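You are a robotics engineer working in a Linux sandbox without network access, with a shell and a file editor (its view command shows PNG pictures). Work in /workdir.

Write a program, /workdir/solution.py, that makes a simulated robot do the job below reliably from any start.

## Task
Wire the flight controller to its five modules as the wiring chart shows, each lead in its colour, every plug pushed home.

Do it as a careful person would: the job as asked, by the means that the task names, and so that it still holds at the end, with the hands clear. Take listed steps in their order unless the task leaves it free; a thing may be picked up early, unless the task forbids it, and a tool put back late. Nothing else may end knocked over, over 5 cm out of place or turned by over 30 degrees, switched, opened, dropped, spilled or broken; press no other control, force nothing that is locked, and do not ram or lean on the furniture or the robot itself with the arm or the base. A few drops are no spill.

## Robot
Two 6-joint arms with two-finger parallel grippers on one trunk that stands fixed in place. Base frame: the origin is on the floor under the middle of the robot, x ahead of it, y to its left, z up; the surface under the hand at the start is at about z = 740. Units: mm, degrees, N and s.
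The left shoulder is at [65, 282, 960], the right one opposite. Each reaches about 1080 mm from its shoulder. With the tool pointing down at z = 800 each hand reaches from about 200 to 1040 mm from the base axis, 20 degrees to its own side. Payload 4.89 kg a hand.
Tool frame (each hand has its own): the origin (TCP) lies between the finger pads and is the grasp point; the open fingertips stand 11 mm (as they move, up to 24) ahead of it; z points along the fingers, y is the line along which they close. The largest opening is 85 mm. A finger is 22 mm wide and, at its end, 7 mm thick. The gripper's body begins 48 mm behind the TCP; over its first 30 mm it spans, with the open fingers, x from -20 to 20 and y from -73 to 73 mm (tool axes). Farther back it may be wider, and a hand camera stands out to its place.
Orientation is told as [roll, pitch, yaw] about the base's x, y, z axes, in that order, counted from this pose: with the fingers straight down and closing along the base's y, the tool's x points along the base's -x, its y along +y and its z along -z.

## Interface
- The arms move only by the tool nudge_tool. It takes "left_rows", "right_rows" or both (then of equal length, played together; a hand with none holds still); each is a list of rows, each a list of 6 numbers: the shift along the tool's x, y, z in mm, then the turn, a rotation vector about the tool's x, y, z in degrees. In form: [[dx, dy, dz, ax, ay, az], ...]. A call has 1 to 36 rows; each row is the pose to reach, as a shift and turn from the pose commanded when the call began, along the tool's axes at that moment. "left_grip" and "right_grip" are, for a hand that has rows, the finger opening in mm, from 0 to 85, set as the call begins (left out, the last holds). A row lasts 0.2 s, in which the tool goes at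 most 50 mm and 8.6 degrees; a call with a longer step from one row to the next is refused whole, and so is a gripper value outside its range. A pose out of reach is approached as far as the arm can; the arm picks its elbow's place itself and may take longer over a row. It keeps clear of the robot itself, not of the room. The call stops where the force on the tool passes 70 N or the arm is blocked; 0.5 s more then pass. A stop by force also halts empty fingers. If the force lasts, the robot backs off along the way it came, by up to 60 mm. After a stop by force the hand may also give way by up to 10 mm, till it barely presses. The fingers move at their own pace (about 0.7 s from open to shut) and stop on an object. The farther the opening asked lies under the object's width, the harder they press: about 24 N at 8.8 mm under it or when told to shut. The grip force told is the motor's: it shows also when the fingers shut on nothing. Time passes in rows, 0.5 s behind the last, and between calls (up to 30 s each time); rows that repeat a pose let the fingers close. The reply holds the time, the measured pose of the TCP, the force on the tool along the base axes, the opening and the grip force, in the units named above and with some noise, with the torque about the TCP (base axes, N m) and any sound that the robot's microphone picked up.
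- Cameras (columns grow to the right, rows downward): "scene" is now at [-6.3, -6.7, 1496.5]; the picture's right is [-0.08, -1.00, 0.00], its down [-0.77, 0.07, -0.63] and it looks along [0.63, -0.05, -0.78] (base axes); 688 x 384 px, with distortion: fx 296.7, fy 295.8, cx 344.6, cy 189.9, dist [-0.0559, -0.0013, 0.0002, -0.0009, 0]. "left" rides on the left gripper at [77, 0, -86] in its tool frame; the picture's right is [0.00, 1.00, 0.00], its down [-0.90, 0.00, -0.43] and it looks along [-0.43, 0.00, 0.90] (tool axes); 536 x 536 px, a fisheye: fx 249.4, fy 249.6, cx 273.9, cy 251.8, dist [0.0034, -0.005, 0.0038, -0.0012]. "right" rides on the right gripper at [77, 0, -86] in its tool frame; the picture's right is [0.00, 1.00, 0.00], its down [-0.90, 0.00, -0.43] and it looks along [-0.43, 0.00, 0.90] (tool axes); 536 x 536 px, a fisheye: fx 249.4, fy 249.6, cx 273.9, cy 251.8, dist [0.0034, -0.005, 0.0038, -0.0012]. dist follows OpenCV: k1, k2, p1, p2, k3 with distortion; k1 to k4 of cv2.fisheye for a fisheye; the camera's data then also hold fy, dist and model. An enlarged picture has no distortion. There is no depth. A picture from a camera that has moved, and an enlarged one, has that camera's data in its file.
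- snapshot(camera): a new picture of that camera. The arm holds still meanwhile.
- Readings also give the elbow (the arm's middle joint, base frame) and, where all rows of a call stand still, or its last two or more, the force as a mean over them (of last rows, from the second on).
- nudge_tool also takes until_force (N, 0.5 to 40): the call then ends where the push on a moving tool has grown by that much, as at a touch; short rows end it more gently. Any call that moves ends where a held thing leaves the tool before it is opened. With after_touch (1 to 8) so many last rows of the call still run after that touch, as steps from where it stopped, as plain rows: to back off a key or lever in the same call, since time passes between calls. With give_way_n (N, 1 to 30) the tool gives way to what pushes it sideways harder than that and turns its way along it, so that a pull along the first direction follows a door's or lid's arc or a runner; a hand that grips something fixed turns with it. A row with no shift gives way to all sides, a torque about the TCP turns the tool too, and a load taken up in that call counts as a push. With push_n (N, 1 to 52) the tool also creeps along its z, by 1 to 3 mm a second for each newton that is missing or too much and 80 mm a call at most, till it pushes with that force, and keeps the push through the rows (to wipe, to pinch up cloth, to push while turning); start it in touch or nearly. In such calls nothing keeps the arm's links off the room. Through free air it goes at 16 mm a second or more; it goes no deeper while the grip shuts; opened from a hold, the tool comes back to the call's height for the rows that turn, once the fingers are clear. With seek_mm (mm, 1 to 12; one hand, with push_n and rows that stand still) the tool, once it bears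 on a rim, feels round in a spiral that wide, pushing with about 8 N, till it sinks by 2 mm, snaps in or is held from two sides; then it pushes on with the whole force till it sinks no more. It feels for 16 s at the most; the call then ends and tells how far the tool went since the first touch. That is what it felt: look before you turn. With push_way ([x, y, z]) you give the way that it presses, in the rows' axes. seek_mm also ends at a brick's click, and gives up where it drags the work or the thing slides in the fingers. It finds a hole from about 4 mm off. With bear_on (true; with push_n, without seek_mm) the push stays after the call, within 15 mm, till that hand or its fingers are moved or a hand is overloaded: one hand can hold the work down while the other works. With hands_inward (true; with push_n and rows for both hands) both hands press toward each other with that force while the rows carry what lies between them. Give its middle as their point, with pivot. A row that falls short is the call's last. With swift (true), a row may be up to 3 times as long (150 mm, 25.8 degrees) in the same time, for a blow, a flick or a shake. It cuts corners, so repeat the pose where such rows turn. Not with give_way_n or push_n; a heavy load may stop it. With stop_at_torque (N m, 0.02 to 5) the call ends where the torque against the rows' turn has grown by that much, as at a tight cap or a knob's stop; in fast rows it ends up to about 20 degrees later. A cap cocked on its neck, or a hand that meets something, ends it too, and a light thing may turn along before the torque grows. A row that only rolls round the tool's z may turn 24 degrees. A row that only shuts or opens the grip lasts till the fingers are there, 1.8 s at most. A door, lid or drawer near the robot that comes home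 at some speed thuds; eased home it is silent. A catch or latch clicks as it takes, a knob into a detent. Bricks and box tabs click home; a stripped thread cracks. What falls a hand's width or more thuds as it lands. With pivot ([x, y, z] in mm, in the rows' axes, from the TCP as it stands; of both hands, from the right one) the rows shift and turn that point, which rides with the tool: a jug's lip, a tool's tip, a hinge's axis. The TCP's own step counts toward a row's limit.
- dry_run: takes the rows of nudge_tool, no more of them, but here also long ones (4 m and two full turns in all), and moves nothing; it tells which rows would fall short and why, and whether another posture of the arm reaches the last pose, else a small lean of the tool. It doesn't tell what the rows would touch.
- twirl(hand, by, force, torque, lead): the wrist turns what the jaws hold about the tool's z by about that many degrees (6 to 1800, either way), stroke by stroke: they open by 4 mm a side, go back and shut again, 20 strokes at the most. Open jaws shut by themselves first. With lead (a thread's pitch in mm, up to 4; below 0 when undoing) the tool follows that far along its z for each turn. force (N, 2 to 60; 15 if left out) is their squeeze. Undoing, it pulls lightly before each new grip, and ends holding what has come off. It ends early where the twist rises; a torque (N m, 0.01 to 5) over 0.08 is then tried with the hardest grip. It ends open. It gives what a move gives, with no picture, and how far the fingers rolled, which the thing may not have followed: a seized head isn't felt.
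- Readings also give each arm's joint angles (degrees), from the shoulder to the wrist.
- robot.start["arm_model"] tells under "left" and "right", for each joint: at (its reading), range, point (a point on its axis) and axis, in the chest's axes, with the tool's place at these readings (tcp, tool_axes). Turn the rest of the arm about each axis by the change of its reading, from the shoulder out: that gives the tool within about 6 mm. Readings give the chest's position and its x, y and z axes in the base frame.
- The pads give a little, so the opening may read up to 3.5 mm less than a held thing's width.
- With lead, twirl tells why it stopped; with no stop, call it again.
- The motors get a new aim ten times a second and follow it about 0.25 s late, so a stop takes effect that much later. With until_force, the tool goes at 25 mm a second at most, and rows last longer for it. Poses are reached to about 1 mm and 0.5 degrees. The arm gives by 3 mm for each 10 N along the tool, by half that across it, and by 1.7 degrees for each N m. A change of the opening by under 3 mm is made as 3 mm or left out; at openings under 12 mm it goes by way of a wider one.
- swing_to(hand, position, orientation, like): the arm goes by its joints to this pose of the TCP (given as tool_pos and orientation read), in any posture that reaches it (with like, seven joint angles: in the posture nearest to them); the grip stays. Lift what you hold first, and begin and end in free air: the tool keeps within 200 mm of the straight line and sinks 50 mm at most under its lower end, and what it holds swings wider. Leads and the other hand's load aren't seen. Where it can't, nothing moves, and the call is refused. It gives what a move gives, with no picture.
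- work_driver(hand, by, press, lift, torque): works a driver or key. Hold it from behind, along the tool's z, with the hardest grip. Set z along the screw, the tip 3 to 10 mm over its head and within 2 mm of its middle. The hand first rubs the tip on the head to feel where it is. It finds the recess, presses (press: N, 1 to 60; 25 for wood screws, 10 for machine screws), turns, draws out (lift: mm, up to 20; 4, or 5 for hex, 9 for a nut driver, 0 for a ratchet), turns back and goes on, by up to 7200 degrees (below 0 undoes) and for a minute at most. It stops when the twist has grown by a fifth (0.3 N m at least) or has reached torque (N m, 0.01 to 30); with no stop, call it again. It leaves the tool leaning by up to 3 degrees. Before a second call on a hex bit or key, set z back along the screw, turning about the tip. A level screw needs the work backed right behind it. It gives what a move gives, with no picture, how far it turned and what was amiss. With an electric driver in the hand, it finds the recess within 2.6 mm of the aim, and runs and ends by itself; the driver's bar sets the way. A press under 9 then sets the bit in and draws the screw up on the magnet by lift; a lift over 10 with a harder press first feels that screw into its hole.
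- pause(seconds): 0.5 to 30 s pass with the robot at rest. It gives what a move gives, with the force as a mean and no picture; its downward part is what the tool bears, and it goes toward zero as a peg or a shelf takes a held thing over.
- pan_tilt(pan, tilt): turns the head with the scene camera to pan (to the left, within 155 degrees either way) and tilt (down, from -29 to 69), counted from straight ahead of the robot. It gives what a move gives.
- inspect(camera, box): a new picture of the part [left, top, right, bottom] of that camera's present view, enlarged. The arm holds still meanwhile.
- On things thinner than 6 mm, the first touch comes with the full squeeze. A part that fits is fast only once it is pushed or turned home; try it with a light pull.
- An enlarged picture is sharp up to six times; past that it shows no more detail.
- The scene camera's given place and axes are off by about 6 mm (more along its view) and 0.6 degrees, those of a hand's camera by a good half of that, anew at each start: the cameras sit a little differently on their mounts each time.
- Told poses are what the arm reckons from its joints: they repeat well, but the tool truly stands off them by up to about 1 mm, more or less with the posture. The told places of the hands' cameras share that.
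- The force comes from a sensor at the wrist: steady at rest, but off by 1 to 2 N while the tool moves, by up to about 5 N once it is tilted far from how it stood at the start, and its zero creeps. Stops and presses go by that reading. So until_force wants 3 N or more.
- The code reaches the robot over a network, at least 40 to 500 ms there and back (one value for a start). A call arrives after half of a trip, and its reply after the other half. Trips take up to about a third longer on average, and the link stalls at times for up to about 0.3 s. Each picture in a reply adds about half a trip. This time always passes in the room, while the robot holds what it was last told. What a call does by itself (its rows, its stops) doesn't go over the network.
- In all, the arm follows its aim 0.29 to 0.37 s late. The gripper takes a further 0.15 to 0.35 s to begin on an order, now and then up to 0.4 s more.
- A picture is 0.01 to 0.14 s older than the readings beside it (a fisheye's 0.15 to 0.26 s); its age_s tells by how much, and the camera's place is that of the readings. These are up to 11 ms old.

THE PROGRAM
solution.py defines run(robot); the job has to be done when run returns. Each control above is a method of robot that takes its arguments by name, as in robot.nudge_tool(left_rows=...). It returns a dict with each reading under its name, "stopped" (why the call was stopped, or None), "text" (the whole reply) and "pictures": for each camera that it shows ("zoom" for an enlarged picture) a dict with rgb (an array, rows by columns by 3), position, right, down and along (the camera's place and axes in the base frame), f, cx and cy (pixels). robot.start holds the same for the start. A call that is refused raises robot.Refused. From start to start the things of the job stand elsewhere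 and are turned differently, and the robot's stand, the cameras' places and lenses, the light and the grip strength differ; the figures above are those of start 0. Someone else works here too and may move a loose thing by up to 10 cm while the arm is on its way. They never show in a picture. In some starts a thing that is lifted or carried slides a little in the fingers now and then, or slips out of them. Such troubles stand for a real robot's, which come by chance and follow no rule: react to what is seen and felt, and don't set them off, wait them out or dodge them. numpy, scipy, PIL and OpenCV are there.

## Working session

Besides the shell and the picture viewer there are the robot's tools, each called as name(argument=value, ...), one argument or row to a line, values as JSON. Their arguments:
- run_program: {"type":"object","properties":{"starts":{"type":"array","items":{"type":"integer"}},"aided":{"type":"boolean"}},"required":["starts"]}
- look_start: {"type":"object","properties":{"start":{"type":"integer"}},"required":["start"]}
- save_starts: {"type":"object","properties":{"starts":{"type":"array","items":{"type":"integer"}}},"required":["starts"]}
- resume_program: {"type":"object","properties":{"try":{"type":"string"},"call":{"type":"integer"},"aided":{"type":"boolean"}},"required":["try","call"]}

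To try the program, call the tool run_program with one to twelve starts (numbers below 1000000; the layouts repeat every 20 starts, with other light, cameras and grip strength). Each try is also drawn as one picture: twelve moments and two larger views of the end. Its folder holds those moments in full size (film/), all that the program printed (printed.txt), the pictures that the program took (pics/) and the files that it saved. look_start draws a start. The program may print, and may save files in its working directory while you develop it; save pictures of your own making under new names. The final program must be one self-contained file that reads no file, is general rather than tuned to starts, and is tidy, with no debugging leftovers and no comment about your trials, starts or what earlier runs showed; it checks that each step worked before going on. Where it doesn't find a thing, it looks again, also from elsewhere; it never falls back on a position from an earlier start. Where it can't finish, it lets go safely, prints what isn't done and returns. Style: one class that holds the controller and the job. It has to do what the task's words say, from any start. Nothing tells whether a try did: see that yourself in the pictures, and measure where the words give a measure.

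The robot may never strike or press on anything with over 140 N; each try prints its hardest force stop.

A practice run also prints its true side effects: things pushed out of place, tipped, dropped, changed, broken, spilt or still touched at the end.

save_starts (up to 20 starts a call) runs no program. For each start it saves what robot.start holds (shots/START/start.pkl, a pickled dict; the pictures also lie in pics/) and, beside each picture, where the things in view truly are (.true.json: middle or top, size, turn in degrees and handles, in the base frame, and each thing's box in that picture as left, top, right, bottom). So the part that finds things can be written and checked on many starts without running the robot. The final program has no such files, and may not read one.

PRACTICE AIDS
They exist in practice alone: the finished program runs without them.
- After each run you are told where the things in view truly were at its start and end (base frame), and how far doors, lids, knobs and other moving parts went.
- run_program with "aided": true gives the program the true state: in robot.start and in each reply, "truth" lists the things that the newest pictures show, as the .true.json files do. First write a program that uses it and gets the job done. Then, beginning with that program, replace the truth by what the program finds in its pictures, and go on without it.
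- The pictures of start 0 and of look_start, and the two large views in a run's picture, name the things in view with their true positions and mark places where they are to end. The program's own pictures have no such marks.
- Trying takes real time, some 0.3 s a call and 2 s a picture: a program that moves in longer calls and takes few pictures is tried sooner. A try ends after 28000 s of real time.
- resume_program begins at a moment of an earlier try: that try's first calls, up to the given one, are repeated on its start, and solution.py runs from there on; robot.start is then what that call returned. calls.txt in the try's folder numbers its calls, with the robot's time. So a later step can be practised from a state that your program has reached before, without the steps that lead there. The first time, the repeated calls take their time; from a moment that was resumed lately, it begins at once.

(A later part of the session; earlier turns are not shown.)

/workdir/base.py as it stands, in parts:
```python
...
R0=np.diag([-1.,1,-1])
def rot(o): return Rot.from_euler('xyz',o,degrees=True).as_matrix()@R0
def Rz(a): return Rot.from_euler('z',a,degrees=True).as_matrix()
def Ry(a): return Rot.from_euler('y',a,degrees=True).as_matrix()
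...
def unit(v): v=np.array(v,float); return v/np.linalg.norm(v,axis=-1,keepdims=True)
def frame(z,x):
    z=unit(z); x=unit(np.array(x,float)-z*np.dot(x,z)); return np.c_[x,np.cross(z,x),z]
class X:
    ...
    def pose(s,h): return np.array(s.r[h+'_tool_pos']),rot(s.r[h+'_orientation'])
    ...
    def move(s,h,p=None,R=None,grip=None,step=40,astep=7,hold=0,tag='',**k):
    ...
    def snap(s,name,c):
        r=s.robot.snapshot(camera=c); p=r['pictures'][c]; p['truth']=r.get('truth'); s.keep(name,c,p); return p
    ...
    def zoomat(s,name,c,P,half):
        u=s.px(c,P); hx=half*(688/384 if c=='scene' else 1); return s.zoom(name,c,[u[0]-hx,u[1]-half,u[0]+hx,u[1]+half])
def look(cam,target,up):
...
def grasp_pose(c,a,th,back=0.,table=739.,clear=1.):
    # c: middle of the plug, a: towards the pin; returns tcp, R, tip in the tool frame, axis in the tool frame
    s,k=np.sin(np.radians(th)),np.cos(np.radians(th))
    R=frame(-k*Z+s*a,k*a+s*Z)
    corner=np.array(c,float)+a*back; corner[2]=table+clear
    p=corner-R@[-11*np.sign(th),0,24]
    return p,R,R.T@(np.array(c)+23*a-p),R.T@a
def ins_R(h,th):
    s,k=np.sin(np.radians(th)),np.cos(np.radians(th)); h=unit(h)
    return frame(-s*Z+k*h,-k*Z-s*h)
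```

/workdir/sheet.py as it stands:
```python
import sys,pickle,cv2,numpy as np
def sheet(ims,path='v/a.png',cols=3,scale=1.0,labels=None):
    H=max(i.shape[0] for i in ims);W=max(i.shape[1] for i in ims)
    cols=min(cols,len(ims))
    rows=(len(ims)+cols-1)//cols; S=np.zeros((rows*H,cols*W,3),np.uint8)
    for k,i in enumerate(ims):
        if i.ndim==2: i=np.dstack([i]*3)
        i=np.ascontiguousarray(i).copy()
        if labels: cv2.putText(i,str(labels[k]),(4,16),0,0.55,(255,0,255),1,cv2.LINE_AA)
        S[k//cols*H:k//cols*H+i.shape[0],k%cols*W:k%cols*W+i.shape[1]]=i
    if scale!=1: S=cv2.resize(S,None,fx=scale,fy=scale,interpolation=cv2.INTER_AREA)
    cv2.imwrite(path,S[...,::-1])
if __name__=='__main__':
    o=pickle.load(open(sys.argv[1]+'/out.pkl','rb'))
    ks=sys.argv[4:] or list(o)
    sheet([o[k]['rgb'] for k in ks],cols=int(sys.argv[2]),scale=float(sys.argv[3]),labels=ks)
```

```bash
cd /workdir; python3 sheet.py runs/005_start0 3 0.8; head -5 runs/005_start0/printed.txt | cut -c1-220
```

```text
[567.28535223 192.34781803 762.77650696] [ 8.82789961e+00 -7.75186072e-15  4.18564945e+01] [ 5.73576436e-01 -5.91927178e-19  8.19152044e-01]
 t 3.6 right [700.3, -249.8, 900.7] [0.3, -30.0, -90.1] F [-0.1, 1.1, 1.2] T [-0.02, -0.02, 0.02] gap 85.1 0.1 q [13.5, 35.1, 0.0, 83.0, 110.7, 119.2, 105.4] stop None []
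 t 7.5 left [566.3, 192.3, 843.5] [-0.1, 55.1, 88.7] F [1.3, -2.3, 3.2] T [0.54, 0.15, -0.15] gap 30.4 0.0 q [-11.9, 25.9, 0.0, 121.2, 129.1, 37.0, 67.8] stop None []
 t 9.4 left [566.9, 192.2, 773.2] [-0.1, 55.3, 88.6] F [1.2, -2.4, 3.3] T [0.58, 0.14, -0.13] gap 30.4 0.1 q [-11.9, 35.9, 0.0, 121.6, 139.2, 36.9, 67.5] stop None []
touch t 11.8 left [566.9, 192.3, 762.7] [-0.1, 55.2, 88.7] F [1.2, -2.4, 4.0] T [0.56, 0.11, -0.12] gap 30.4 0.0 q [-11.9, 37.4, 0.0, 121.5, 140.8, 36.9, 67.7] stop stopped in row 8 (left hand): the force on the tool cha
```

View /workdir/v/a.png

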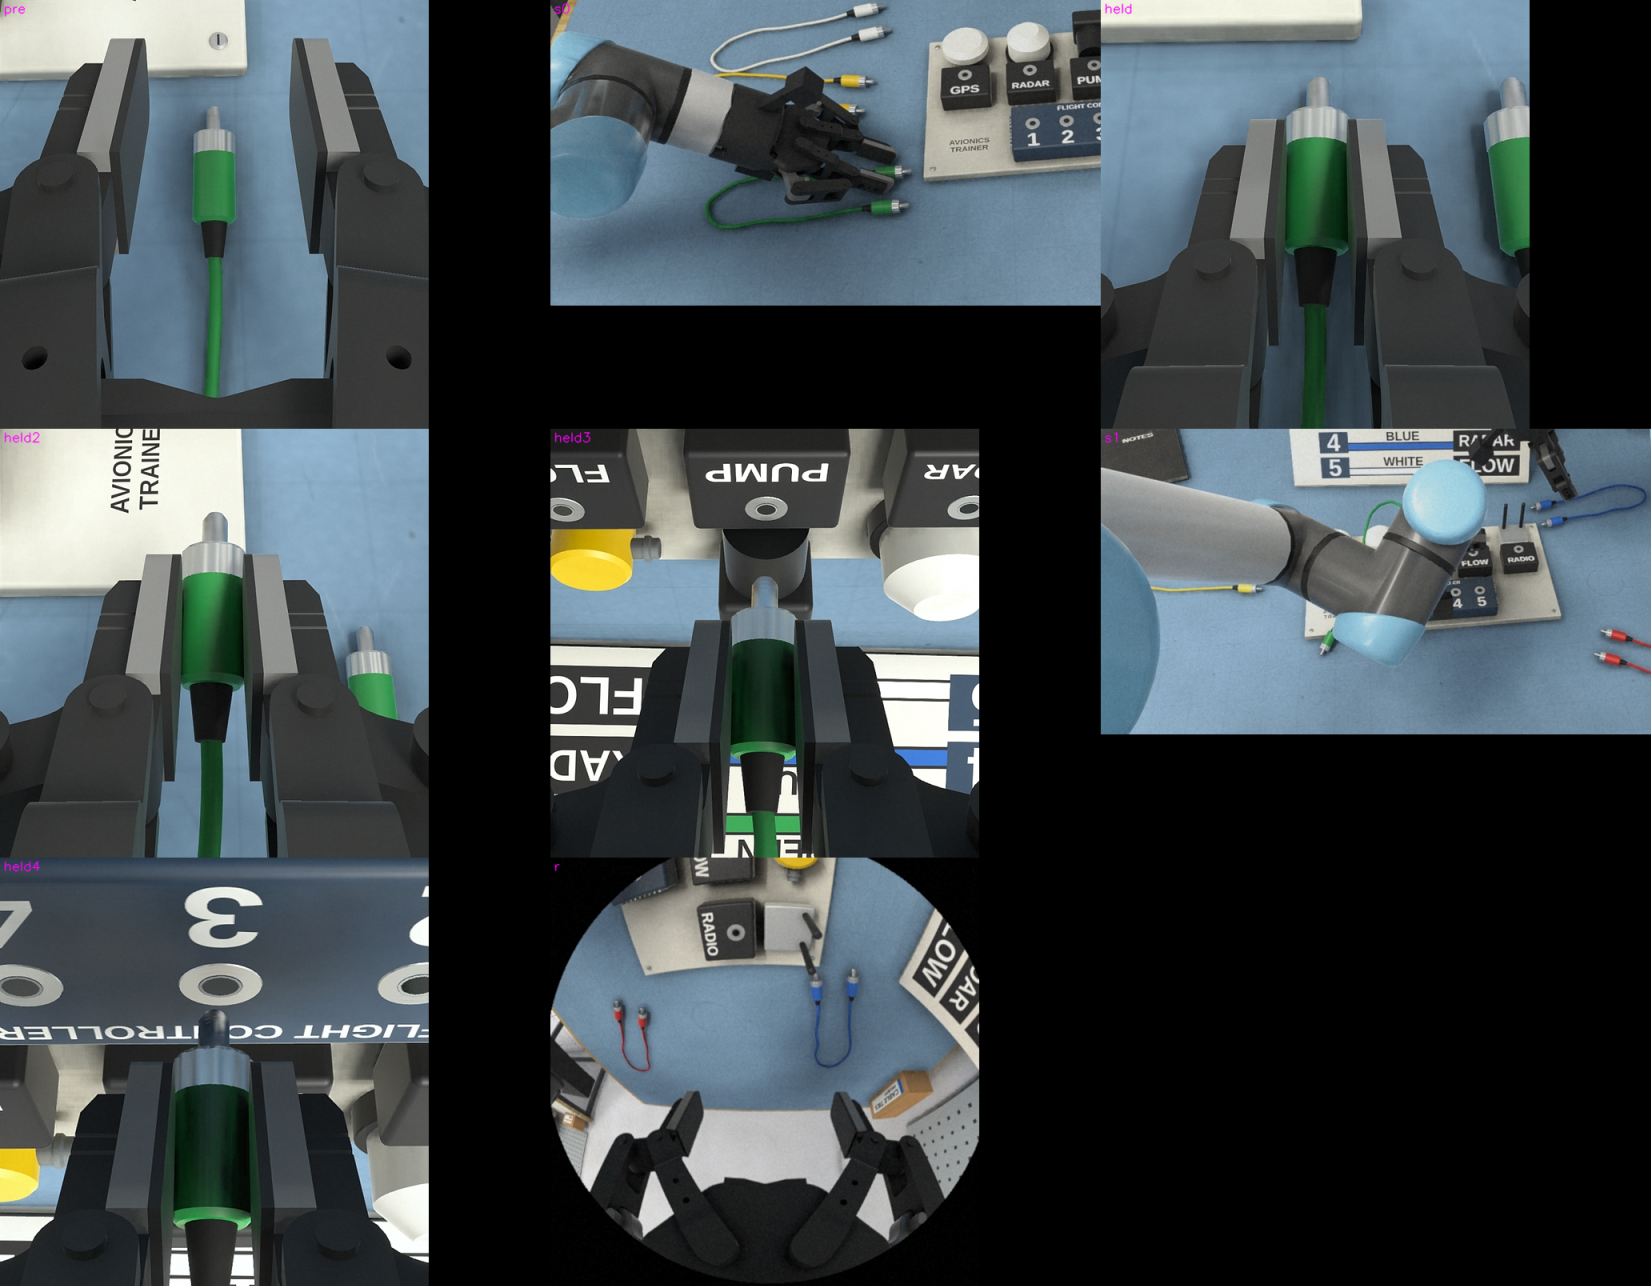

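```bash
cd /workdir; python3 - <<'E'
s=open('base.py').read()
s=s.replace("hx=half*(688/384 if c=='scene' else 1);","hx=half*(688/384 if c=='scene' else 1); u=np.clip(u,[hx,half],[688-hx,384-half] if c=='scene' else [536-hx,536-half]);")
s+='''
def plugs(x,name):
    t=x.robot.snapshot(camera='scene').get('truth') or []
    print([{k:v for k,v in i.items() if k!='size'} for i in t if name in i['name']])
'''
open('base.py','w').write(s)
E
cat > exp.py <<'E'
def run(robot):
    x=X(robot)
    th=55
    a=Rz(-1)@[0,-1.,0]; c=np.array([567,176,746.])
    p,R,tip,ax=grasp_pose(c,a,th,back=-3); print(p,tip,ax)
    x.move('right',[620,-330,870],Rz(-90)@Ry(-90+30)@Rz(180)@R0 if 0 else frame([0,.8,-.6],[0,0,1]))
    x.move('left',p+60*Z,R,grip=30)
    x.move('left',p+1*Z,R,step=15,hold=1)
    x.move('left',grip=0,hold=4)
    x.move('left',p+80*Z,R)
    Ri=ins_R([1,0,0],th); S=np.array([597,-52,773.])
    x.move('left',S+70*Z-Ri@tip,Ri,astep=5)
    x.move('left',S+5*Z-Ri@tip,Ri,hold=1)
    x.zoomat('r2','right',S+[-60,0,80],110)
    x.zoomat('r3','right',S+[0,0,20],45)
    for k in range(5,-22,-3):
        x.move('left',S+k*Z-Ri@tip,Ri,hold=2,tag=str(k))
        if x.r['left_wrist_force'][2]>32: break
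    x.zoomat('r4','right',S+[0,0,20],45)
    x.zoomat('l4','left',S+[0,0,10],45)
    plugs(x,'green')
    x.move('left',x.pose('left')[0],Ri,hold=2)
    x.move('left',grip=28,hold=3)
    x.move('left',x.cmd['left'][0]-Ri[:,2]*50,Ri,step=10)
    x.zoomat('l5','left',S+[0,0,10],45)
    x.move('left',[450,300,950],R0)
    x.zoomat('r5','right',S+[0,60,50],90)
    x.zoomat('s2','scene',S+[0,80,50],70)
    plugs(x,'green')
E
cat base.py exp.py > solution.py
```

```text
(no output)
```

run_program(
  starts=[0],
  aided=true,
)

```text
start 0: the program ran to its end; ended at 48 s after 29 calls; force stops 0; side effects: none; picture: runs/006_start0/film.png
truly, at the start (base frame, mm): red lead middle [445.0, -399.0, 743.0]; red plug middle [475.0, -291.0, 746.0], turned -27.0 degrees; red plug middle [514.0, -311.0, 746.0], turned -27.0 degrees; yellow lead middle [700.0, 336.0, 743.0]; yellow plug middle [660.0, 231.0, 746.0], turned -10.0 degrees; yellow plug middle [704.0, 224.0, 746.0], turned -10.0 degrees; green lead middle [547.0, 286.0, 743.0]; green plug middle [523.0, 176.0, 746.0], turned -1.0 degrees; green plug middle [567.0, 176.0, 746.0], turned -1.0 degrees; blue lead middle [804.0, -372.0, 743.0]; blue plug middle [757.0, -270.0, 746.0], turned 14.0 degrees; blue plug middle [800.0, -260.0, 746.0], turned 14.0 degrees; white lead middle [778.0, 322.0, 743.0]; white plug middle [780.0, 210.0, 746.0], turned 12.0 degrees; white plug middle [823.0, 220.0, 746.0], turned 12.0 degrees
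truly, at the end (base frame, mm): red lead middle [445.0, -399.0, 743.0]; red plug middle [475.0, -291.0, 746.0], turned -27.0 degrees; red plug middle [514.0, -311.0, 746.0], turned -27.0 degrees; yellow lead middle [700.0, 336.0, 743.0]; yellow plug middle [660.0, 231.0, 746.0], turned -10.0 degrees; yellow plug middle [704.0, 224.0, 746.0], turned -10.0 degrees; green lead middle [645.0, 23.0, 801.0]; green plug middle [537.0, 104.0, 749.0], turned 87.0 degrees; green plug middle [596.0, -50.0, 787.0], turned -157.0 degrees; blue lead middle [804.0, -372.0, 743.0]; blue plug middle [757.0, -270.0, 746.0], turned 14.0 degrees; blue plug middle [800.0, -260.0, 746.0], turned 14.0 degrees; white lead middle [778.0, 322.0, 743.0]; white plug middle [780.0, 210.0, 746.0], turned 12.0 degrees; white plug middle [823.0, 220.0, 746.0], turned 12.0 degrees
 [579.6, -51.1, 811.5] [0.0, -35.3, 0.4] F [-2.5, 1.9, 7.4] T [0.41, -0.08, 0.27] gap 12.8 23.7 q [38.4, 40.9, 0.0, 104.0, 173.8, 111.3, 33.3] stop None []
-7 t 29.6 left [579.6, -51.1, 809.6] [0.4, -35.2, -0.1] F [-5.0, 2.9, 10.5] T [0.39, -0.06, 0.26] gap 12.8 23.7 q [38.4, 41.1, 0.0, 103.9, 173.7, 111.3, 33.0] stop None []
-10 t 31.1 left [579.3, -51.0, 808.5] [0.3, -35.5, 0.0] F [-3.8, 3.3, 14.3] T [0.41, -0.18, 0.26] gap 12.8 23.4 q [38.5, 41.3, 0.0, 104.0, 174.3, 111.5, 33.0] stop None []
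-13 t 32.7 left [579.7, -51.1, 804.2] [0.3, -35.3, 0.0] F [-4.6, 2.9, 11.9] T [0.41, -0.09, 0.3] gap 12.8 23.7 q [38.4, 41.7, 0.0, 104.0, 174.6, 111.3, 33.0] stop None ['heard: snap']
-16 t 34.2 left [579.5, -51.0, 804.1] [0.2, -35.7, 0.1] F [-3.9, 3.6, 17.9] T [0.42, -0.19, 0.32] gap 12.8 23.5 q [38.5, 41.8, 0.0, 104.1, 175.2, 111.5, 33.0] stop None []
-19 t 35.8 left [579.5, -51.1, 804.0] [0.2, -35.9, 0.2] F [-7.2, 5.1, 24.4] T [0.46, -0.13, 0.34] gap 12.8 23.5 q [38.5, 41.9, 0.0, 104.1, 175.3, 111.6, 33.0] stop None []
[{'name': 'green lead', 'centre': [645.0, 23.0, 801.0], 'corners': [[557.0, 93.0, 754.0], [596.0, -51.0, 810.0], [710.0, 28.0, 808.0], [698.0, 46.0, 783.0]], 'top_z': 845.0}, {'name': 'green plug', 'centre': [537.0, 104.0, 749.0], 'yaw': 87.0, 'tilt': 78, 'foot_top_z': [735.0, 763.0]}, {'name': 'green plug', 'centre': [596.0, -50.0, 787.0], 'yaw': -157.0, 'tilt': 1, 'foot_top_z': [764.0, 810.0]}]
 t 38.8 left [579.9, -50.8, 804.3] [0.0, -35.2, 0.0] F [-0.6, -1.5, 4.0] T [0.25, -0.08, 0.23] gap 12.8 24.0 q [38.3, 41.6, 0.0, 104.1, 174.7, 110.9, 32.8] stop None []
 t 40.9 left [579.7, -50.8, 804.0] [0.0, -35.2, 0.0] F [-1.1, -2.2, 0.6] T [0.25, -0.04, 0.19] gap 28.2 0.0 q [38.3, 41.6, 0.0, 104.2, 174.7, 110.9, 32.8] stop None []
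 t 42.8 left [550.6, -50.9, 845.0] [0.0, -35.2, 0.0] F [-0.9, -2.6, 0.3] T [0.28, -0.03, 0.2] gap 28.2 0.0 q [40.1, 35.3, 0.0, 107.3, 170.9, 111.8, 34.5] stop None []
 t 46.2 left [449.3, 299.9, 949.5] [-0.3, -0.1, -0.1] F [-0.7, -0.2, -0.2] T [0.03, -0.08, 0.0] gap 28.2 0.0 q [-2.2, -8.0, 0.0, 126.9, 118.9, 89.7, -2.3] stop None []
[{'name': 'green lead', 'centre': [645.0, 23.0, 801.0], 'corners': [[557.0, 93.0, 754.0], [596.0, -51.0, 810.0], [710.0, 28.0, 808.0], [699.0, 46.0, 783.0]], 'top_z': 845.0}, {'name': 'green plug', 'centre': [537.0, 104.0, 749.0], 'yaw': 87.0, 'tilt': 78, 'foot_top_z': [735.0, 763.0]}, {'name': 'green plug', 'centre': [596.0, -50.0, 787.0], 'yaw': -157.0, 'tilt': 1, 'foot_top_z': [764.0, 810.0]}]
```

```bash
cd /workdir; python3 sheet.py runs/006_start0 3 0.8; cut -c1-420 runs/006_start0/printed.txt | sed 's/ q \[[^]]*\]//'
```

```text
[567.28535223 192.34781803 762.77650696] [ 8.82789961e+00 -7.75186072e-15  4.18564945e+01] [ 5.73576436e-01 -5.91927178e-19  8.19152044e-01]
 t 3.8 right [619.8, -330.0, 869.9] [0.1, 53.2, -89.9] F [1.6, -0.2, -1.0] T [0.11, 0.16, 0.19] gap 85.1 0.2 stop None []
 t 7.7 left [567.2, 191.9, 822.7] [0.3, 54.9, 89.1] F [1.4, -2.3, 3.4] T [0.57, 0.15, -0.15] gap 30.4 0.1 stop None []
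 t 9.6 left [566.7, 192.4, 764.0] [0.2, 54.9, 89.0] F [1.2, -2.3, 3.3] T [0.57, 0.14, -0.13] gap 30.4 0.0 stop None []
 t 12.1 left [566.7, 192.4, 764.0] [0.2, 54.9, 89.0] F [1.1, -2.2, 3.2] T [0.55, 0.13, -0.12] gap 12.8 23.6 stop None []
 t 13.5 left [566.7, 192.5, 843.0] [0.2, 54.9, 89.0] F [1.2, -2.5, 2.2] T [0.47, 0.15, -0.14] gap 12.8 24.2 stop None []
 t 19.2 left [579.7, -52.0, 883.0] [-0.2, -35.1, 0.3] F [-1.0, -1.9, -0.1] T [0.22, -0.03, 0.14] gap 12.8 23.9 stop None []
 t 20.7 left [579.7, -51.7, 817.5] [-0.2, -35.0, 0.3] F [-1.1, -2.1, 0.5] T [0.24, -0.03, 0.18] gap 12.8 24.0 stop None []
5 t 23.3 left [579.7, -51.8, 817.8] [-0.2, -35.0, 0.3] F [-1.2, -2.1, 0.5] T [0.24, -0.04, 0.18] gap 12.8 23.4 stop None []
2 t 24.9 left [579.7, -51.7, 814.7] [-0.2, -35.0, 0.3] F [-1.1, -2.1, 0.8] T [0.23, 0.01, 0.18] gap 12.8 23.8 stop None []
-1 t 26.4 left [579.8, -51.0, 813.3] [0.0, -35.1, 0.4] F [-2.0, 0.4, 3.9] T [0.37, -0.05, 0.24] gap 12.8 23.4 stop None []
-4 t 28.0 left [579.6, -51.1, 811.5] [0.0, -35.3, 0.4] F [-2.5, 1.9, 7.4] T [0.41, -0.08, 0.27] gap 12.8 23.7 stop None []
-7 t 29.6 left [579.6, -51.1, 809.6] [0.4, -35.2, -0.1] F [-5.0, 2.9, 10.5] T [0.39, -0.06, 0.26] gap 12.8 23.7 stop None []
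-10 t 31.1 left [579.3, -51.0, 808.5] [0.3, -35.5, 0.0] F [-3.8, 3.3, 14.3] T [0.41, -0.18, 0.26] gap 12.8 23.4 stop None []
-13 t 32.7 left [579.7, -51.1, 804.2] [0.3, -35.3, 0.0] F [-4.6, 2.9, 11.9] T [0.41, -0.09, 0.3] gap 12.8 23.7 stop None ['heard: snap']
-16 t 34.2 left [579.5, -51.0, 804.1] [0.2, -35.7, 0.1] F [-3.9, 3.6, 17.9] T [0.42, -0.19, 0.32] gap 12.8 23.5 stop None []
-19 t 35.8 left [579.5, -51.1, 804.0] [0.2, -35.9, 0.2] F [-7.2, 5.1, 24.4] T [0.46, -0.13, 0.34] gap 12.8 23.5 stop None []
[{'name': 'green lead', 'centre': [645.0, 23.0, 801.0], 'corners': [[557.0, 93.0, 754.0], [596.0, -51.0, 810.0], [710.0, 28.0, 808.0], [698.0, 46.0, 783.0]], 'top_z': 845.0}, {'name': 'green plug', 'centre': [537.0, 104.0, 749.0], 'yaw': 87.0, 'tilt': 78, 'foot_top_z': [735.0, 763.0]}, {'name': 'green plug', 'centre': [596.0, -50.0, 787.0], 'yaw': -157.0, 'tilt': 1, 'foot_top_z': [764.0, 810.0]}]
 t 38.8 left [579.9, -50.8, 804.3] [0.0, -35.2, 0.0] F [-0.6, -1.5, 4.0] T [0.25, -0.08, 0.23] gap 12.8 24.0 stop None []
 t 40.9 left [579.7, -50.8, 804.0] [0.0, -35.2, 0.0] F [-1.1, -2.2, 0.6] T [0.25, -0.04, 0.19] gap 28.2 0.0 stop None []
 t 42.8 left [550.6, -50.9, 845.0] [0.0, -35.2, 0.0] F [-0.9, -2.6, 0.3] T [0.28, -0.03, 0.2] gap 28.2 0.0 stop None []
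 t 46.2 left [449.3, 299.9, 949.5] [-0.3, -0.1, -0.1] F [-0.7, -0.2, -0.2] T [0.03, -0.08, 0.0] gap 28.2 0.0 stop None []
[{'name': 'green lead', 'centre': [645.0, 23.0, 801.0], 'corners': [[557.0, 93.0, 754.0], [596.0, -51.0, 810.0], [710.0, 28.0, 808.0], [699.0, 46.0, 783.0]], 'top_z': 845.0}, {'name': 'green plug', 'centre': [537.0, 104.0, 749.0], 'yaw': 87.0, 'tilt': 78, 'foot_top_z': [735.0, 763.0]}, {'name': 'green plug', 'centre': [596.0, -50.0, 787.0], 'yaw': -157.0, 'tilt': 1, 'foot_top_z': [764.0, 810.0]}]
```

View /workdir/v/a.png

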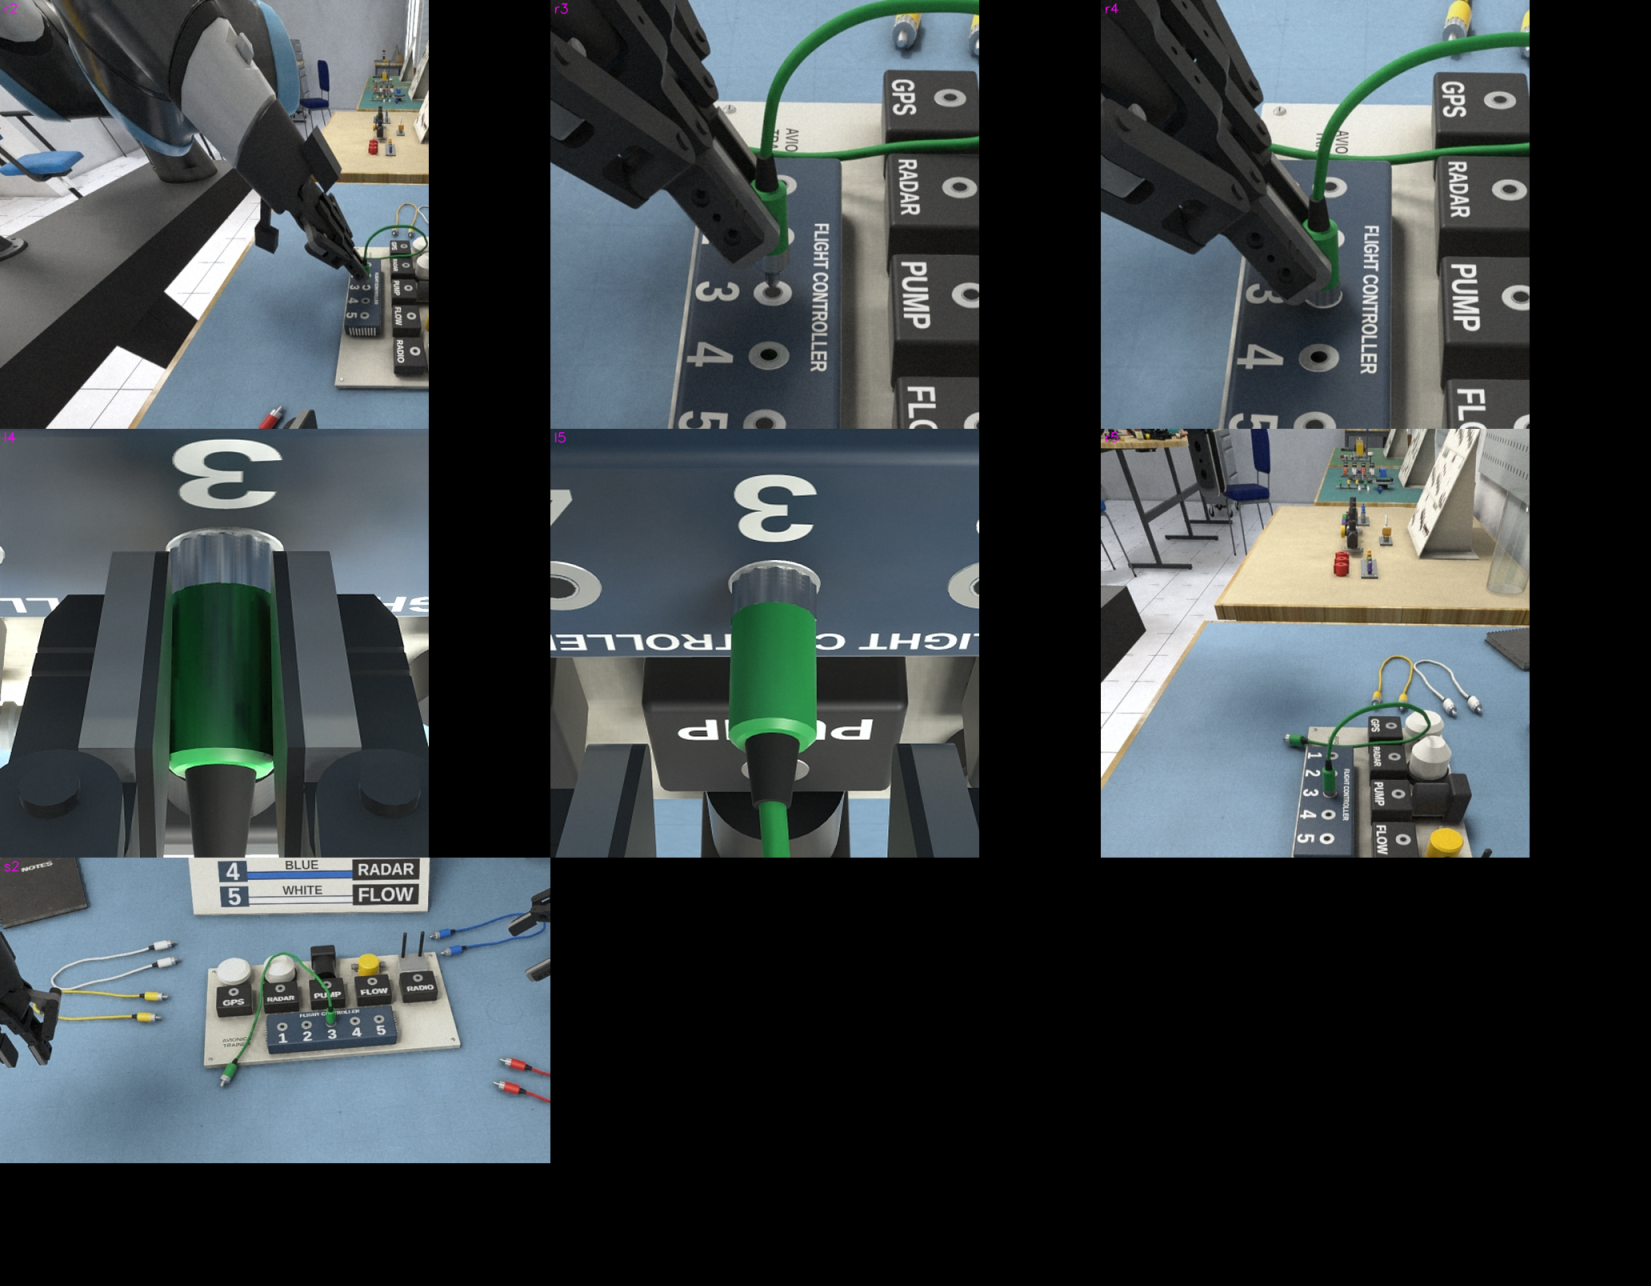

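```bash
cd /workdir
cat > exp.py <<'E'
def run(robot):
    x=X(robot)
    th=55
    a=Rz(-1)@[0,-1.,0]; c=np.array([567,176,746.])
    p,R,tip,ax=grasp_pose(c,a,th,back=-3)
    x.move('right',[480,-300,900],frame([0,.8,-.2],[0,0,1]))
    x.move('left',p+60*Z,R,grip=30)
    x.move('left',p+1*Z,R,step=15,hold=1)
    x.move('left',grip=0,hold=4)
    x.move('left',p+200*Z,R,step=25)
    x.snap('a','right');plugs(x,'green')
    x.move('left',[450,60,1150],R,step=25)
    x.snap('b','right');plugs(x,'green');plugs(x,'green')
    x.snap('b2','scene')
    x.move('left',[450,60,1150],frame([0,-1,0],[0,0,1]),step=25)
    x.snap('c','right');plugs(x,'green');plugs(x,'green')
    x.snap('c2','scene')
    x.move('left',[450,60,1150],ins_R([0,-1,0],th),step=25)
    x.snap('d','right');plugs(x,'green');plugs(x,'green')
    x.snap('d2','scene')
    x.move('left',[450,60,1150],ins_R([1,0,0],th),step=25)
    x.snap('e','right');plugs(x,'green');plugs(x,'green')
    x.snap('e2','scene')
E
sed -i "s/print(\[{k:v for k,v in i.items() if k!='size'} for i in t if name in i\['name'\]\])/print('   ',[(i['centre'],i['yaw'],i['tilt']) for i in t if name+' plug' in i['name']])/" base.py
cat base.py exp.py > solution.py
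```

```text
(no output)
```

run_program(
  starts=[0],
  aided=true,
)

```text
start 0: the program ran to its end; ended at 33 s after 27 calls; force stops 0; side effects: av green lead b is still touched; picture: runs/007_start0/film.png
truly, at the start (base frame, mm): red lead middle [445.0, -399.0, 743.0]; red plug middle [475.0, -291.0, 746.0], turned -27.0 degrees; red plug middle [514.0, -311.0, 746.0], turned -27.0 degrees; yellow lead middle [700.0, 336.0, 743.0]; yellow plug middle [660.0, 231.0, 746.0], turned -10.0 degrees; yellow plug middle [704.0, 224.0, 746.0], turned -10.0 degrees; green lead middle [547.0, 286.0, 743.0]; green plug middle [523.0, 176.0, 746.0], turned -1.0 degrees; green plug middle [567.0, 176.0, 746.0], turned -1.0 degrees; blue lead middle [804.0, -372.0, 743.0]; blue plug middle [757.0, -270.0, 746.0], turned 14.0 degrees; blue plug middle [800.0, -260.0, 746.0], turned 14.0 degrees; white lead middle [778.0, 322.0, 743.0]; white plug middle [780.0, 210.0, 746.0], turned 12.0 degrees; white plug middle [823.0, 220.0, 746.0], turned 12.0 degrees
truly, at the end (base frame, mm): red lead middle [445.0, -399.0, 743.0]; red plug middle [475.0, -291.0, 746.0], turned -27.0 degrees; red plug middle [514.0, -311.0, 746.0], turned -27.0 degrees; yellow lead middle [700.0, 336.0, 743.0]; yellow plug middle [660.0, 231.0, 746.0], turned -10.0 degrees; yellow plug middle [704.0, 224.0, 746.0], turned -10.0 degrees; green lead middle [450.0, 83.0, 963.0]; green plug middle [431.0, 85.0, 766.0], turned 117.0 degrees; green plug middle [449.0, 38.0, 1144.0], turned 52.0 degrees; blue lead middle [804.0, -372.0, 743.0]; blue plug middle [757.0, -270.0, 746.0], turned 14.0 degrees; blue plug middle [800.0, -260.0, 746.0], turned 14.0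 degrees; white lead middle [778.0, 322.0, 743.0]; white plug middle [780.0, 210.0, 746.0], turned 12.0 degrees; white plug middle [823.0, 220.0, 746.0], turned 12.0 degrees
 t 4.2 right [480.2, -300.4, 900.4] [0.7, 76.0, -89.4] F [3.3, 0.2, -0.5] T [0.05, 0.13, 0.46] gap 85.1 0.2 q [-33.3, 18.6, 0.0, 124.3, 77.5, 35.7, 20.2] stop None []
 t 8.2 left [566.9, 191.8, 822.7] [0.1, 55.0, 89.2] F [1.1, -2.6, 3.0] T [0.55, 0.14, -0.1] gap 30.4 0.1 q [-11.8, 28.8, 0.0, 121.7, 132.9, 37.0, 68.5] stop None []
 t 10.2 left [567.2, 192.0, 764.2] [0.0, 54.9, 89.1] F [1.1, -2.5, 3.4] T [0.59, 0.13, -0.12] gap 30.4 0.1 q [-11.8, 37.2, 0.0, 121.7, 141.3, 37.0, 68.5] stop None []
 t 12.6 left [567.2, 192.0, 764.3] [0.0, 54.9, 89.1] F [1.1, -2.6, 3.7] T [0.57, 0.13, -0.12] gap 13.1 23.9 q [-11.8, 37.1, 0.0, 121.7, 141.3, 37.0, 68.5] stop None []
 t 15.2 left [566.8, 192.3, 962.9] [0.0, 54.9, 89.1] F [1.0, -2.3, 2.0] T [0.43, 0.12, -0.12] gap 13.1 24.4 q [-11.9, 12.2, 0.0, 116.1, 110.7, 37.1, 68.4] stop None []
    [([515.0, 172.0, 751.0], -166.0, 72), ([566.0, 176.0, 945.0], -2.0, 90)]
 t 19.2 left [449.5, 59.9, 1150.0] [0.1, 54.9, 89.1] F [1.4, -2.2, 2.0] T [0.43, 0.15, -0.18] gap 13.1 23.2 q [4.0, -10.3, 0.0, 114.6, 108.6, 35.2, 95.4] stop None []
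    [([481.0, 136.0, 783.0], 109.0, 5), ([449.0, 44.0, 1132.0], -2.0, 90)]
    [([405.0, 97.0, 784.0], 122.0, 10), ([449.0, 44.0, 1132.0], -2.0, 90)]
 t 23.3 left [449.9, 59.8, 1150.5] [-4.2, 87.9, 85.8] F [2.4, -5.4, 4.0] T [0.61, 0.06, -0.33] gap 13.1 23.7 q [-2.3, -6.0, 0.0, 118.3, 64.2, 3.1, 41.6] stop None []
    [([414.0, 70.0, 769.0], 119.0, 8), ([450.0, 37.0, 1144.0], 53.0, 123)]
    [([473.0, 101.0, 767.0], 113.0, 4), ([450.0, 37.0, 1144.0], 53.0, 123)]
 t 27.4 left [449.0, 60.6, 1150.1] [69.0, 85.0, 161.1] F [2.4, -5.6, 3.9] T [0.58, 0.07, -0.27] gap 13.1 23.6 q [-2.5, -8.1, 0.0, 128.5, 106.3, 1.8, 80.5] stop None ["left hand out of reach, approached as far as the arm can: row 2 (row 2: the arm can't take that pose from this posture; short by 0.0 mm and 9.0 degrees)"]
    [([456.0, 99.0, 766.0], 114.0, 3), ([449.0, 38.0, 1144.0], 52.0, 123)]
    [([441.0, 84.0, 765.0], 116.0, 3), ([449.0, 37.0, 1144.0], 52.0, 123)]
 t 30.6 left [449.2, 60.5, 1150.0] [69.4, 85.0, 161.5] F [2.4, -5.5, 3.7] T [0.56, 0.07, -0.28] gap 13.1 24.4 q [-2.5, -8.1, 0.0, 128.5, 106.2, 1.8, 80.5] stop None ["left hand out of reach, approached as far as the arm can: row 1 (row 1: the arm can't take that pose from this posture; short by 0.0 mm and 6.0 degrees)"]
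    [([423.0, 76.0, 766.0], 118.0, 5), ([449.0, 38.0, 1144.0], 52.0, 123)]
    [([450.0, 96.0, 766.0], 115.0, 2), ([449.0, 37.0, 1144.0], 52.0, 123)]
```

```bash
cd /workdir; python3 sheet.py runs/007_start0 3 0.75
```

```text
(no output)
```

View /workdir/v/a.png

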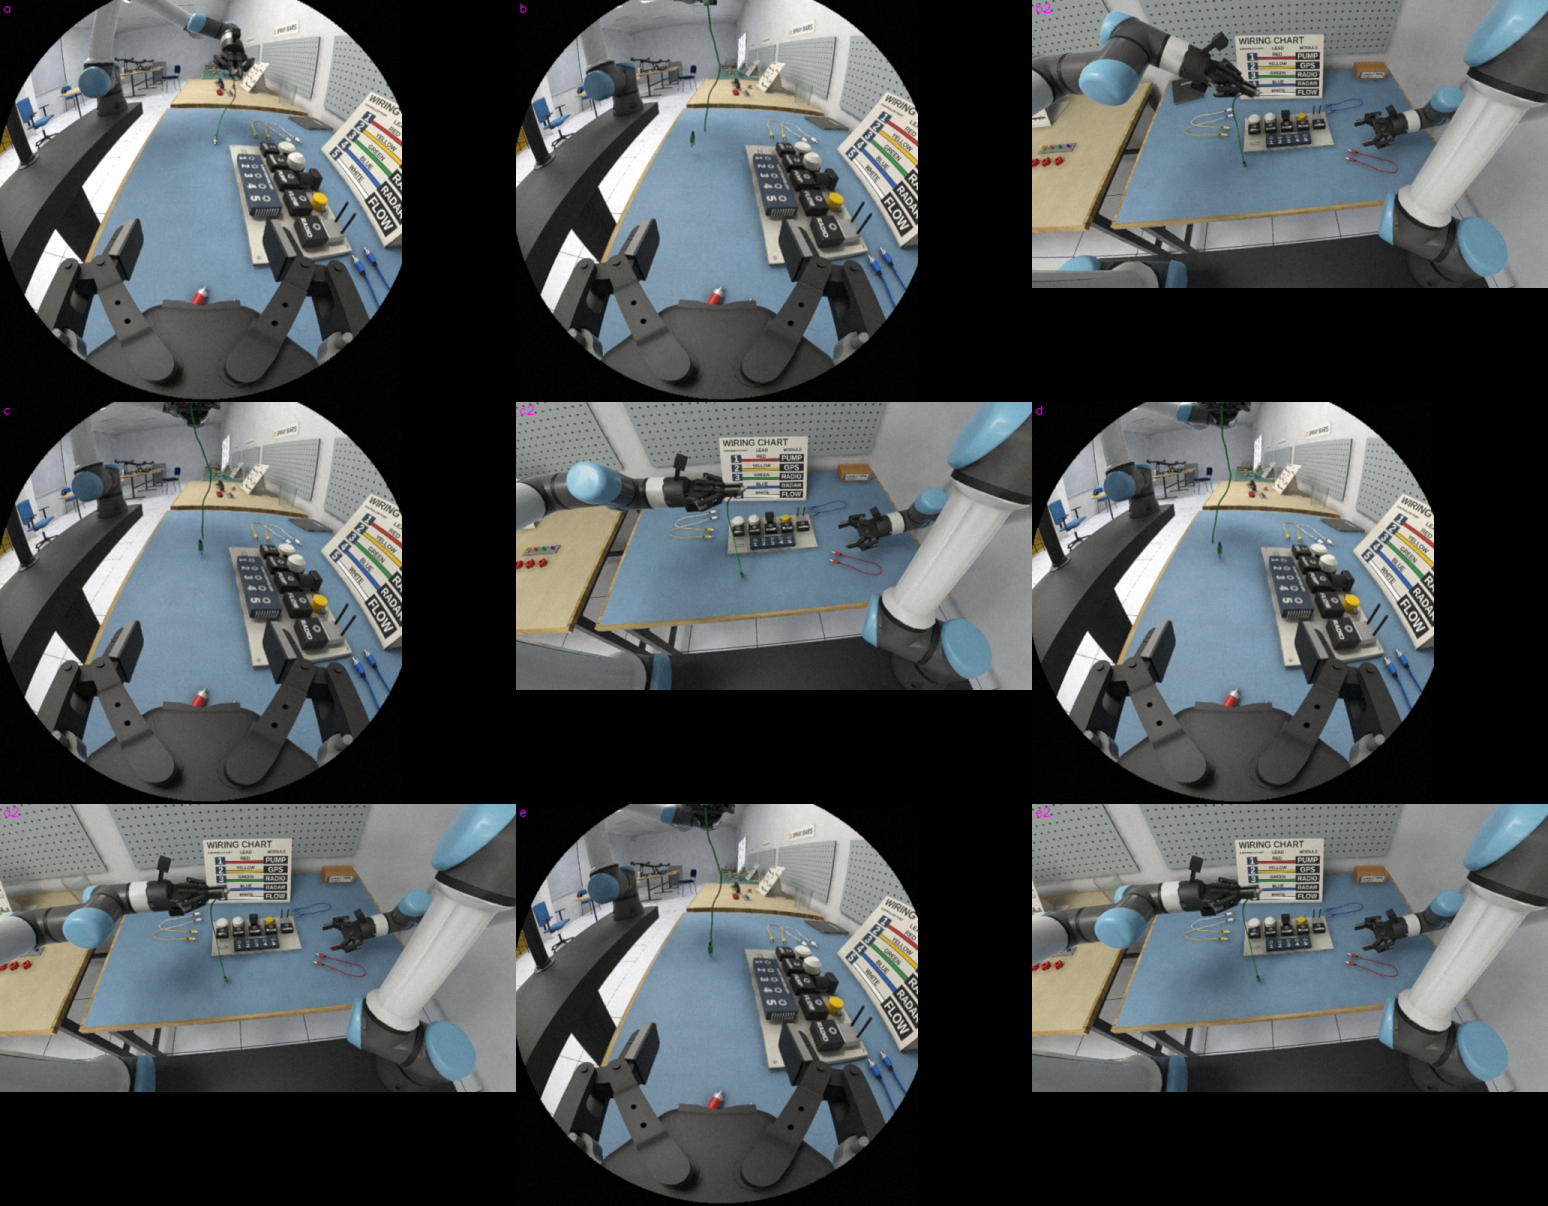

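```bash
cd /workdir
cat > kin.py <<'E'
UP=np.array([0,0,1.])
def pose_of(yaw,pitch,roll=0.):
    a=np.stack(np.broadcast_arrays(roll,pitch,yaw),-1)
    return Rot.from_euler('xyz',a,degrees=True).as_matrix()@R0
class Arm:
    def __init__(s,model,chest,side):
        pt=np.array(model['point']); ax=np.array(model['axis']); n=unit(ax[1]); s.side=side
        flat=lambda v:np.linalg.norm(v-n*(v@n))
        s.base=pt[0]+chest; s.upper=flat(pt[3]-pt[1]); s.fore=flat(pt[4]-pt[3]); s.wrist=flat(pt[6]-pt[4]-unit(ax[6])*((pt[6]-pt[4])@unit(ax[6])))
        s.offset=(pt[5]-pt[0])@n; s.hand=abs((np.array(model['tcp'])-pt[5])@unit(ax[6]))
        s.range=np.array(model['range'])[[0,1,3,4,5,6]]
    def solve(s,p,R):
        z=R[...,2]; W=p-s.hand*z; w=W-s.base
        rho=np.hypot(w[...,0],w[...,1]); az=np.arctan2(w[...,1],w[...,0])-np.arcsin(np.clip(s.offset/rho,-1,1))
        e=np.stack([np.cos(az),np.sin(az),0*az],-1); n=np.cross(UP,e)
        m=unit(np.cross(z,n)); v=w-s.wrist*m
        r,h=(v*e).sum(-1),v[...,2]; d=np.hypot(r,h)
        el=np.arccos(np.clip((d*d-s.upper**2-s.fore**2)/(2*s.upper*s.fore),-1,1))
        sh=np.arctan2(r,h)-np.arctan2(s.fore*np.sin(el),s.upper+s.fore*np.cos(el))
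        w1=sh+el-np.arctan2(-m[...,2],(m*e).sum(-1))
        w2=np.arccos(-s.side*(z*n).sum(-1))
        w3=s.side*np.arctan2((np.cross(m,-R[...,0])*-z).sum(-1),(m*-R[...,0]).sum(-1))
        return np.degrees(np.stack([-s.side*az,sh,el,w1,w2,w3],-1))
E
python3 - <<'E'
exec(open('base.py').read()); exec(open('kin.py').read())
import re,glob
np.set_printoptions(precision=1,suppress=True,linewidth=160)
st=pickle.load(open('shots/0/start.pkl','rb'))
A={h:Arm(st['arm_model'][h],np.array(st['chest position']),sd) for h,sd in (('left',1),('right',-1))}
for a in A.values(): print({k:v for k,v in vars(a).items() if k!='range'})
for f in ['runs/004_start0','runs/005_start0','runs/007_start0']:
  for l in open(f+'/printed.txt'):
    m=re.search(r'(left|right) (\[.*?\]) (\[.*?\]).* q (\[.*?\])',l)
    if m:
        q=np.array(eval(m[4]))[[0,1,3,4,5,6]]; print(m[1],A[m[1]].solve(np.array(eval(m[2])),rot(eval(m[3])))-q,q)
E
```

```text
{'side': 1, 'base': array([ 60.2, 420. , 960.1]), 'upper': np.float64(424.99154174499773), 'fore': np.float64(392.0011861905517), 'wrist': np.float64(99.91520899493712), 'offset': np.float64(-133.9673861196618), 'hand': np.float64(242.04949285348934)}
{'side': -1, 'base': array([  60.2, -420. ,  960.1]), 'upper': np.float64(425.0063640826936), 'fore': np.float64(391.9751720818515), 'wrist': np.float64(100.0397242638444), 'offset': np.float64(133.9939243732539), 'hand': np.float64(242.09034232493622)}
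left [ 0.  0. -0. -0. -0.  0.] [-12.9   4.8 106.3 111.2  89.8 -12.9]
right [ 0.  -0.   0.1  0.  -0.  -0.1] [ 21.8  40.7  70.3 110.9  90.   21.9]
right [-0.   0.  -0.  -0.1  0.   0. ] [14.1 45.5 59.1 89.9 86.3 13.6]
right [ 0. -0. -0. -0.  0. -0.] [24.7 60.1 32.  78.3 83.8 24. ]
right [-0.  -0.1  0.  -0.   0.  -0. ] [ 20.   33.5  82.6 116.2  90.2 -50.2]
right [ 0.  -0.   0.1  0.  -0.   0. ] [ 24.5  37.7  75.4 113.   90.1  94.3]
right [ 0.  -0.1  0.1  0.1 -0.   0. ] [  8.8  16.1 100.7 116.6  89.9   8.8]
right [-0.  -0.1  0.   0.   0.  -0. ] [  9.   19.6 104.4 124.   90.2   9.1]
right [ 0. -0. -0. -0. -0.  0.] [ 13.5  35.1  83.  110.7 119.2 105.4]
left [-0.   0.   0.1  0.1 -0.   0. ] [-11.9  25.9 121.2 129.1  37.   67.8]
left [-0.  -0.  -0.   0.  -0.1  0. ] [-11.9  35.9 121.6 139.2  36.9  67.5]
left [-0.  -0.   0.1  0.1 -0.   0. ] [-11.9  37.4 121.5 140.8  36.9  67.7]
left [-0.   0.   0.1  0.2 -0.1  0.1] [-11.8  37.1 122.  142.1  37.2  69. ]
left [-0. -0. -0.  0. -0.  0.] [-11.8  37.1 122.  142.1  37.2  68.9]
left [-0.   0.1 -0.1 -0.1 -0.  -0.1] [-11.8  25.9 121.5 130.5  37.2  69. ]
left [0.  0.  0.  0.  0.  0.1] [ 38.5  33.5 102.5 164.5 111.4  33.2]
left [-0.  -0.   0.  -0.  -0.1  0. ] [ 38.5  40.1 103.5 172.1 111.4  33.2]
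right [-0.   0.1 -0.1 -0.1  0.  -0.1] [-33.3  18.6 124.3  77.5  35.7  20.2]
left [-0.  -0.   0.   0.1 -0.   0. ] [-11.8  28.8 121.7 132.9  37.   68.5]
left [-0.  -0.1  0.1  0.2  0.1  0. ] [-11.8  37.2 121.7 141.3  37.   68.5]
left [-0.   0.   0.1  0.2  0.1  0. ] [-11.8  37.1 121.7 141.3  37.   68.5]
left [ 0.   0.   0.   0.2 -0.   0.1] [-11.9  12.2 116.1 110.7  37.1  68.4]
left [ 0.  -0.  -0.  -0.1  0.  -0.1] [  4.  -10.3 114.6 108.6  35.2  95.4]
left [-0.  -0.1  0.2  0.4  0.   0.4] [ -2.3  -6.  118.3  64.2   3.1  41.6]
left [ 0.  -0.   0.1 -0.1  0.  -0.1] [ -2.5  -8.1 128.5 106.3   1.8  80.5]
left [0.  0.1 0.1 0.4 0.  0.2] [ -2.5  -8.1 128.5 106.2   1.8  80.5]
```

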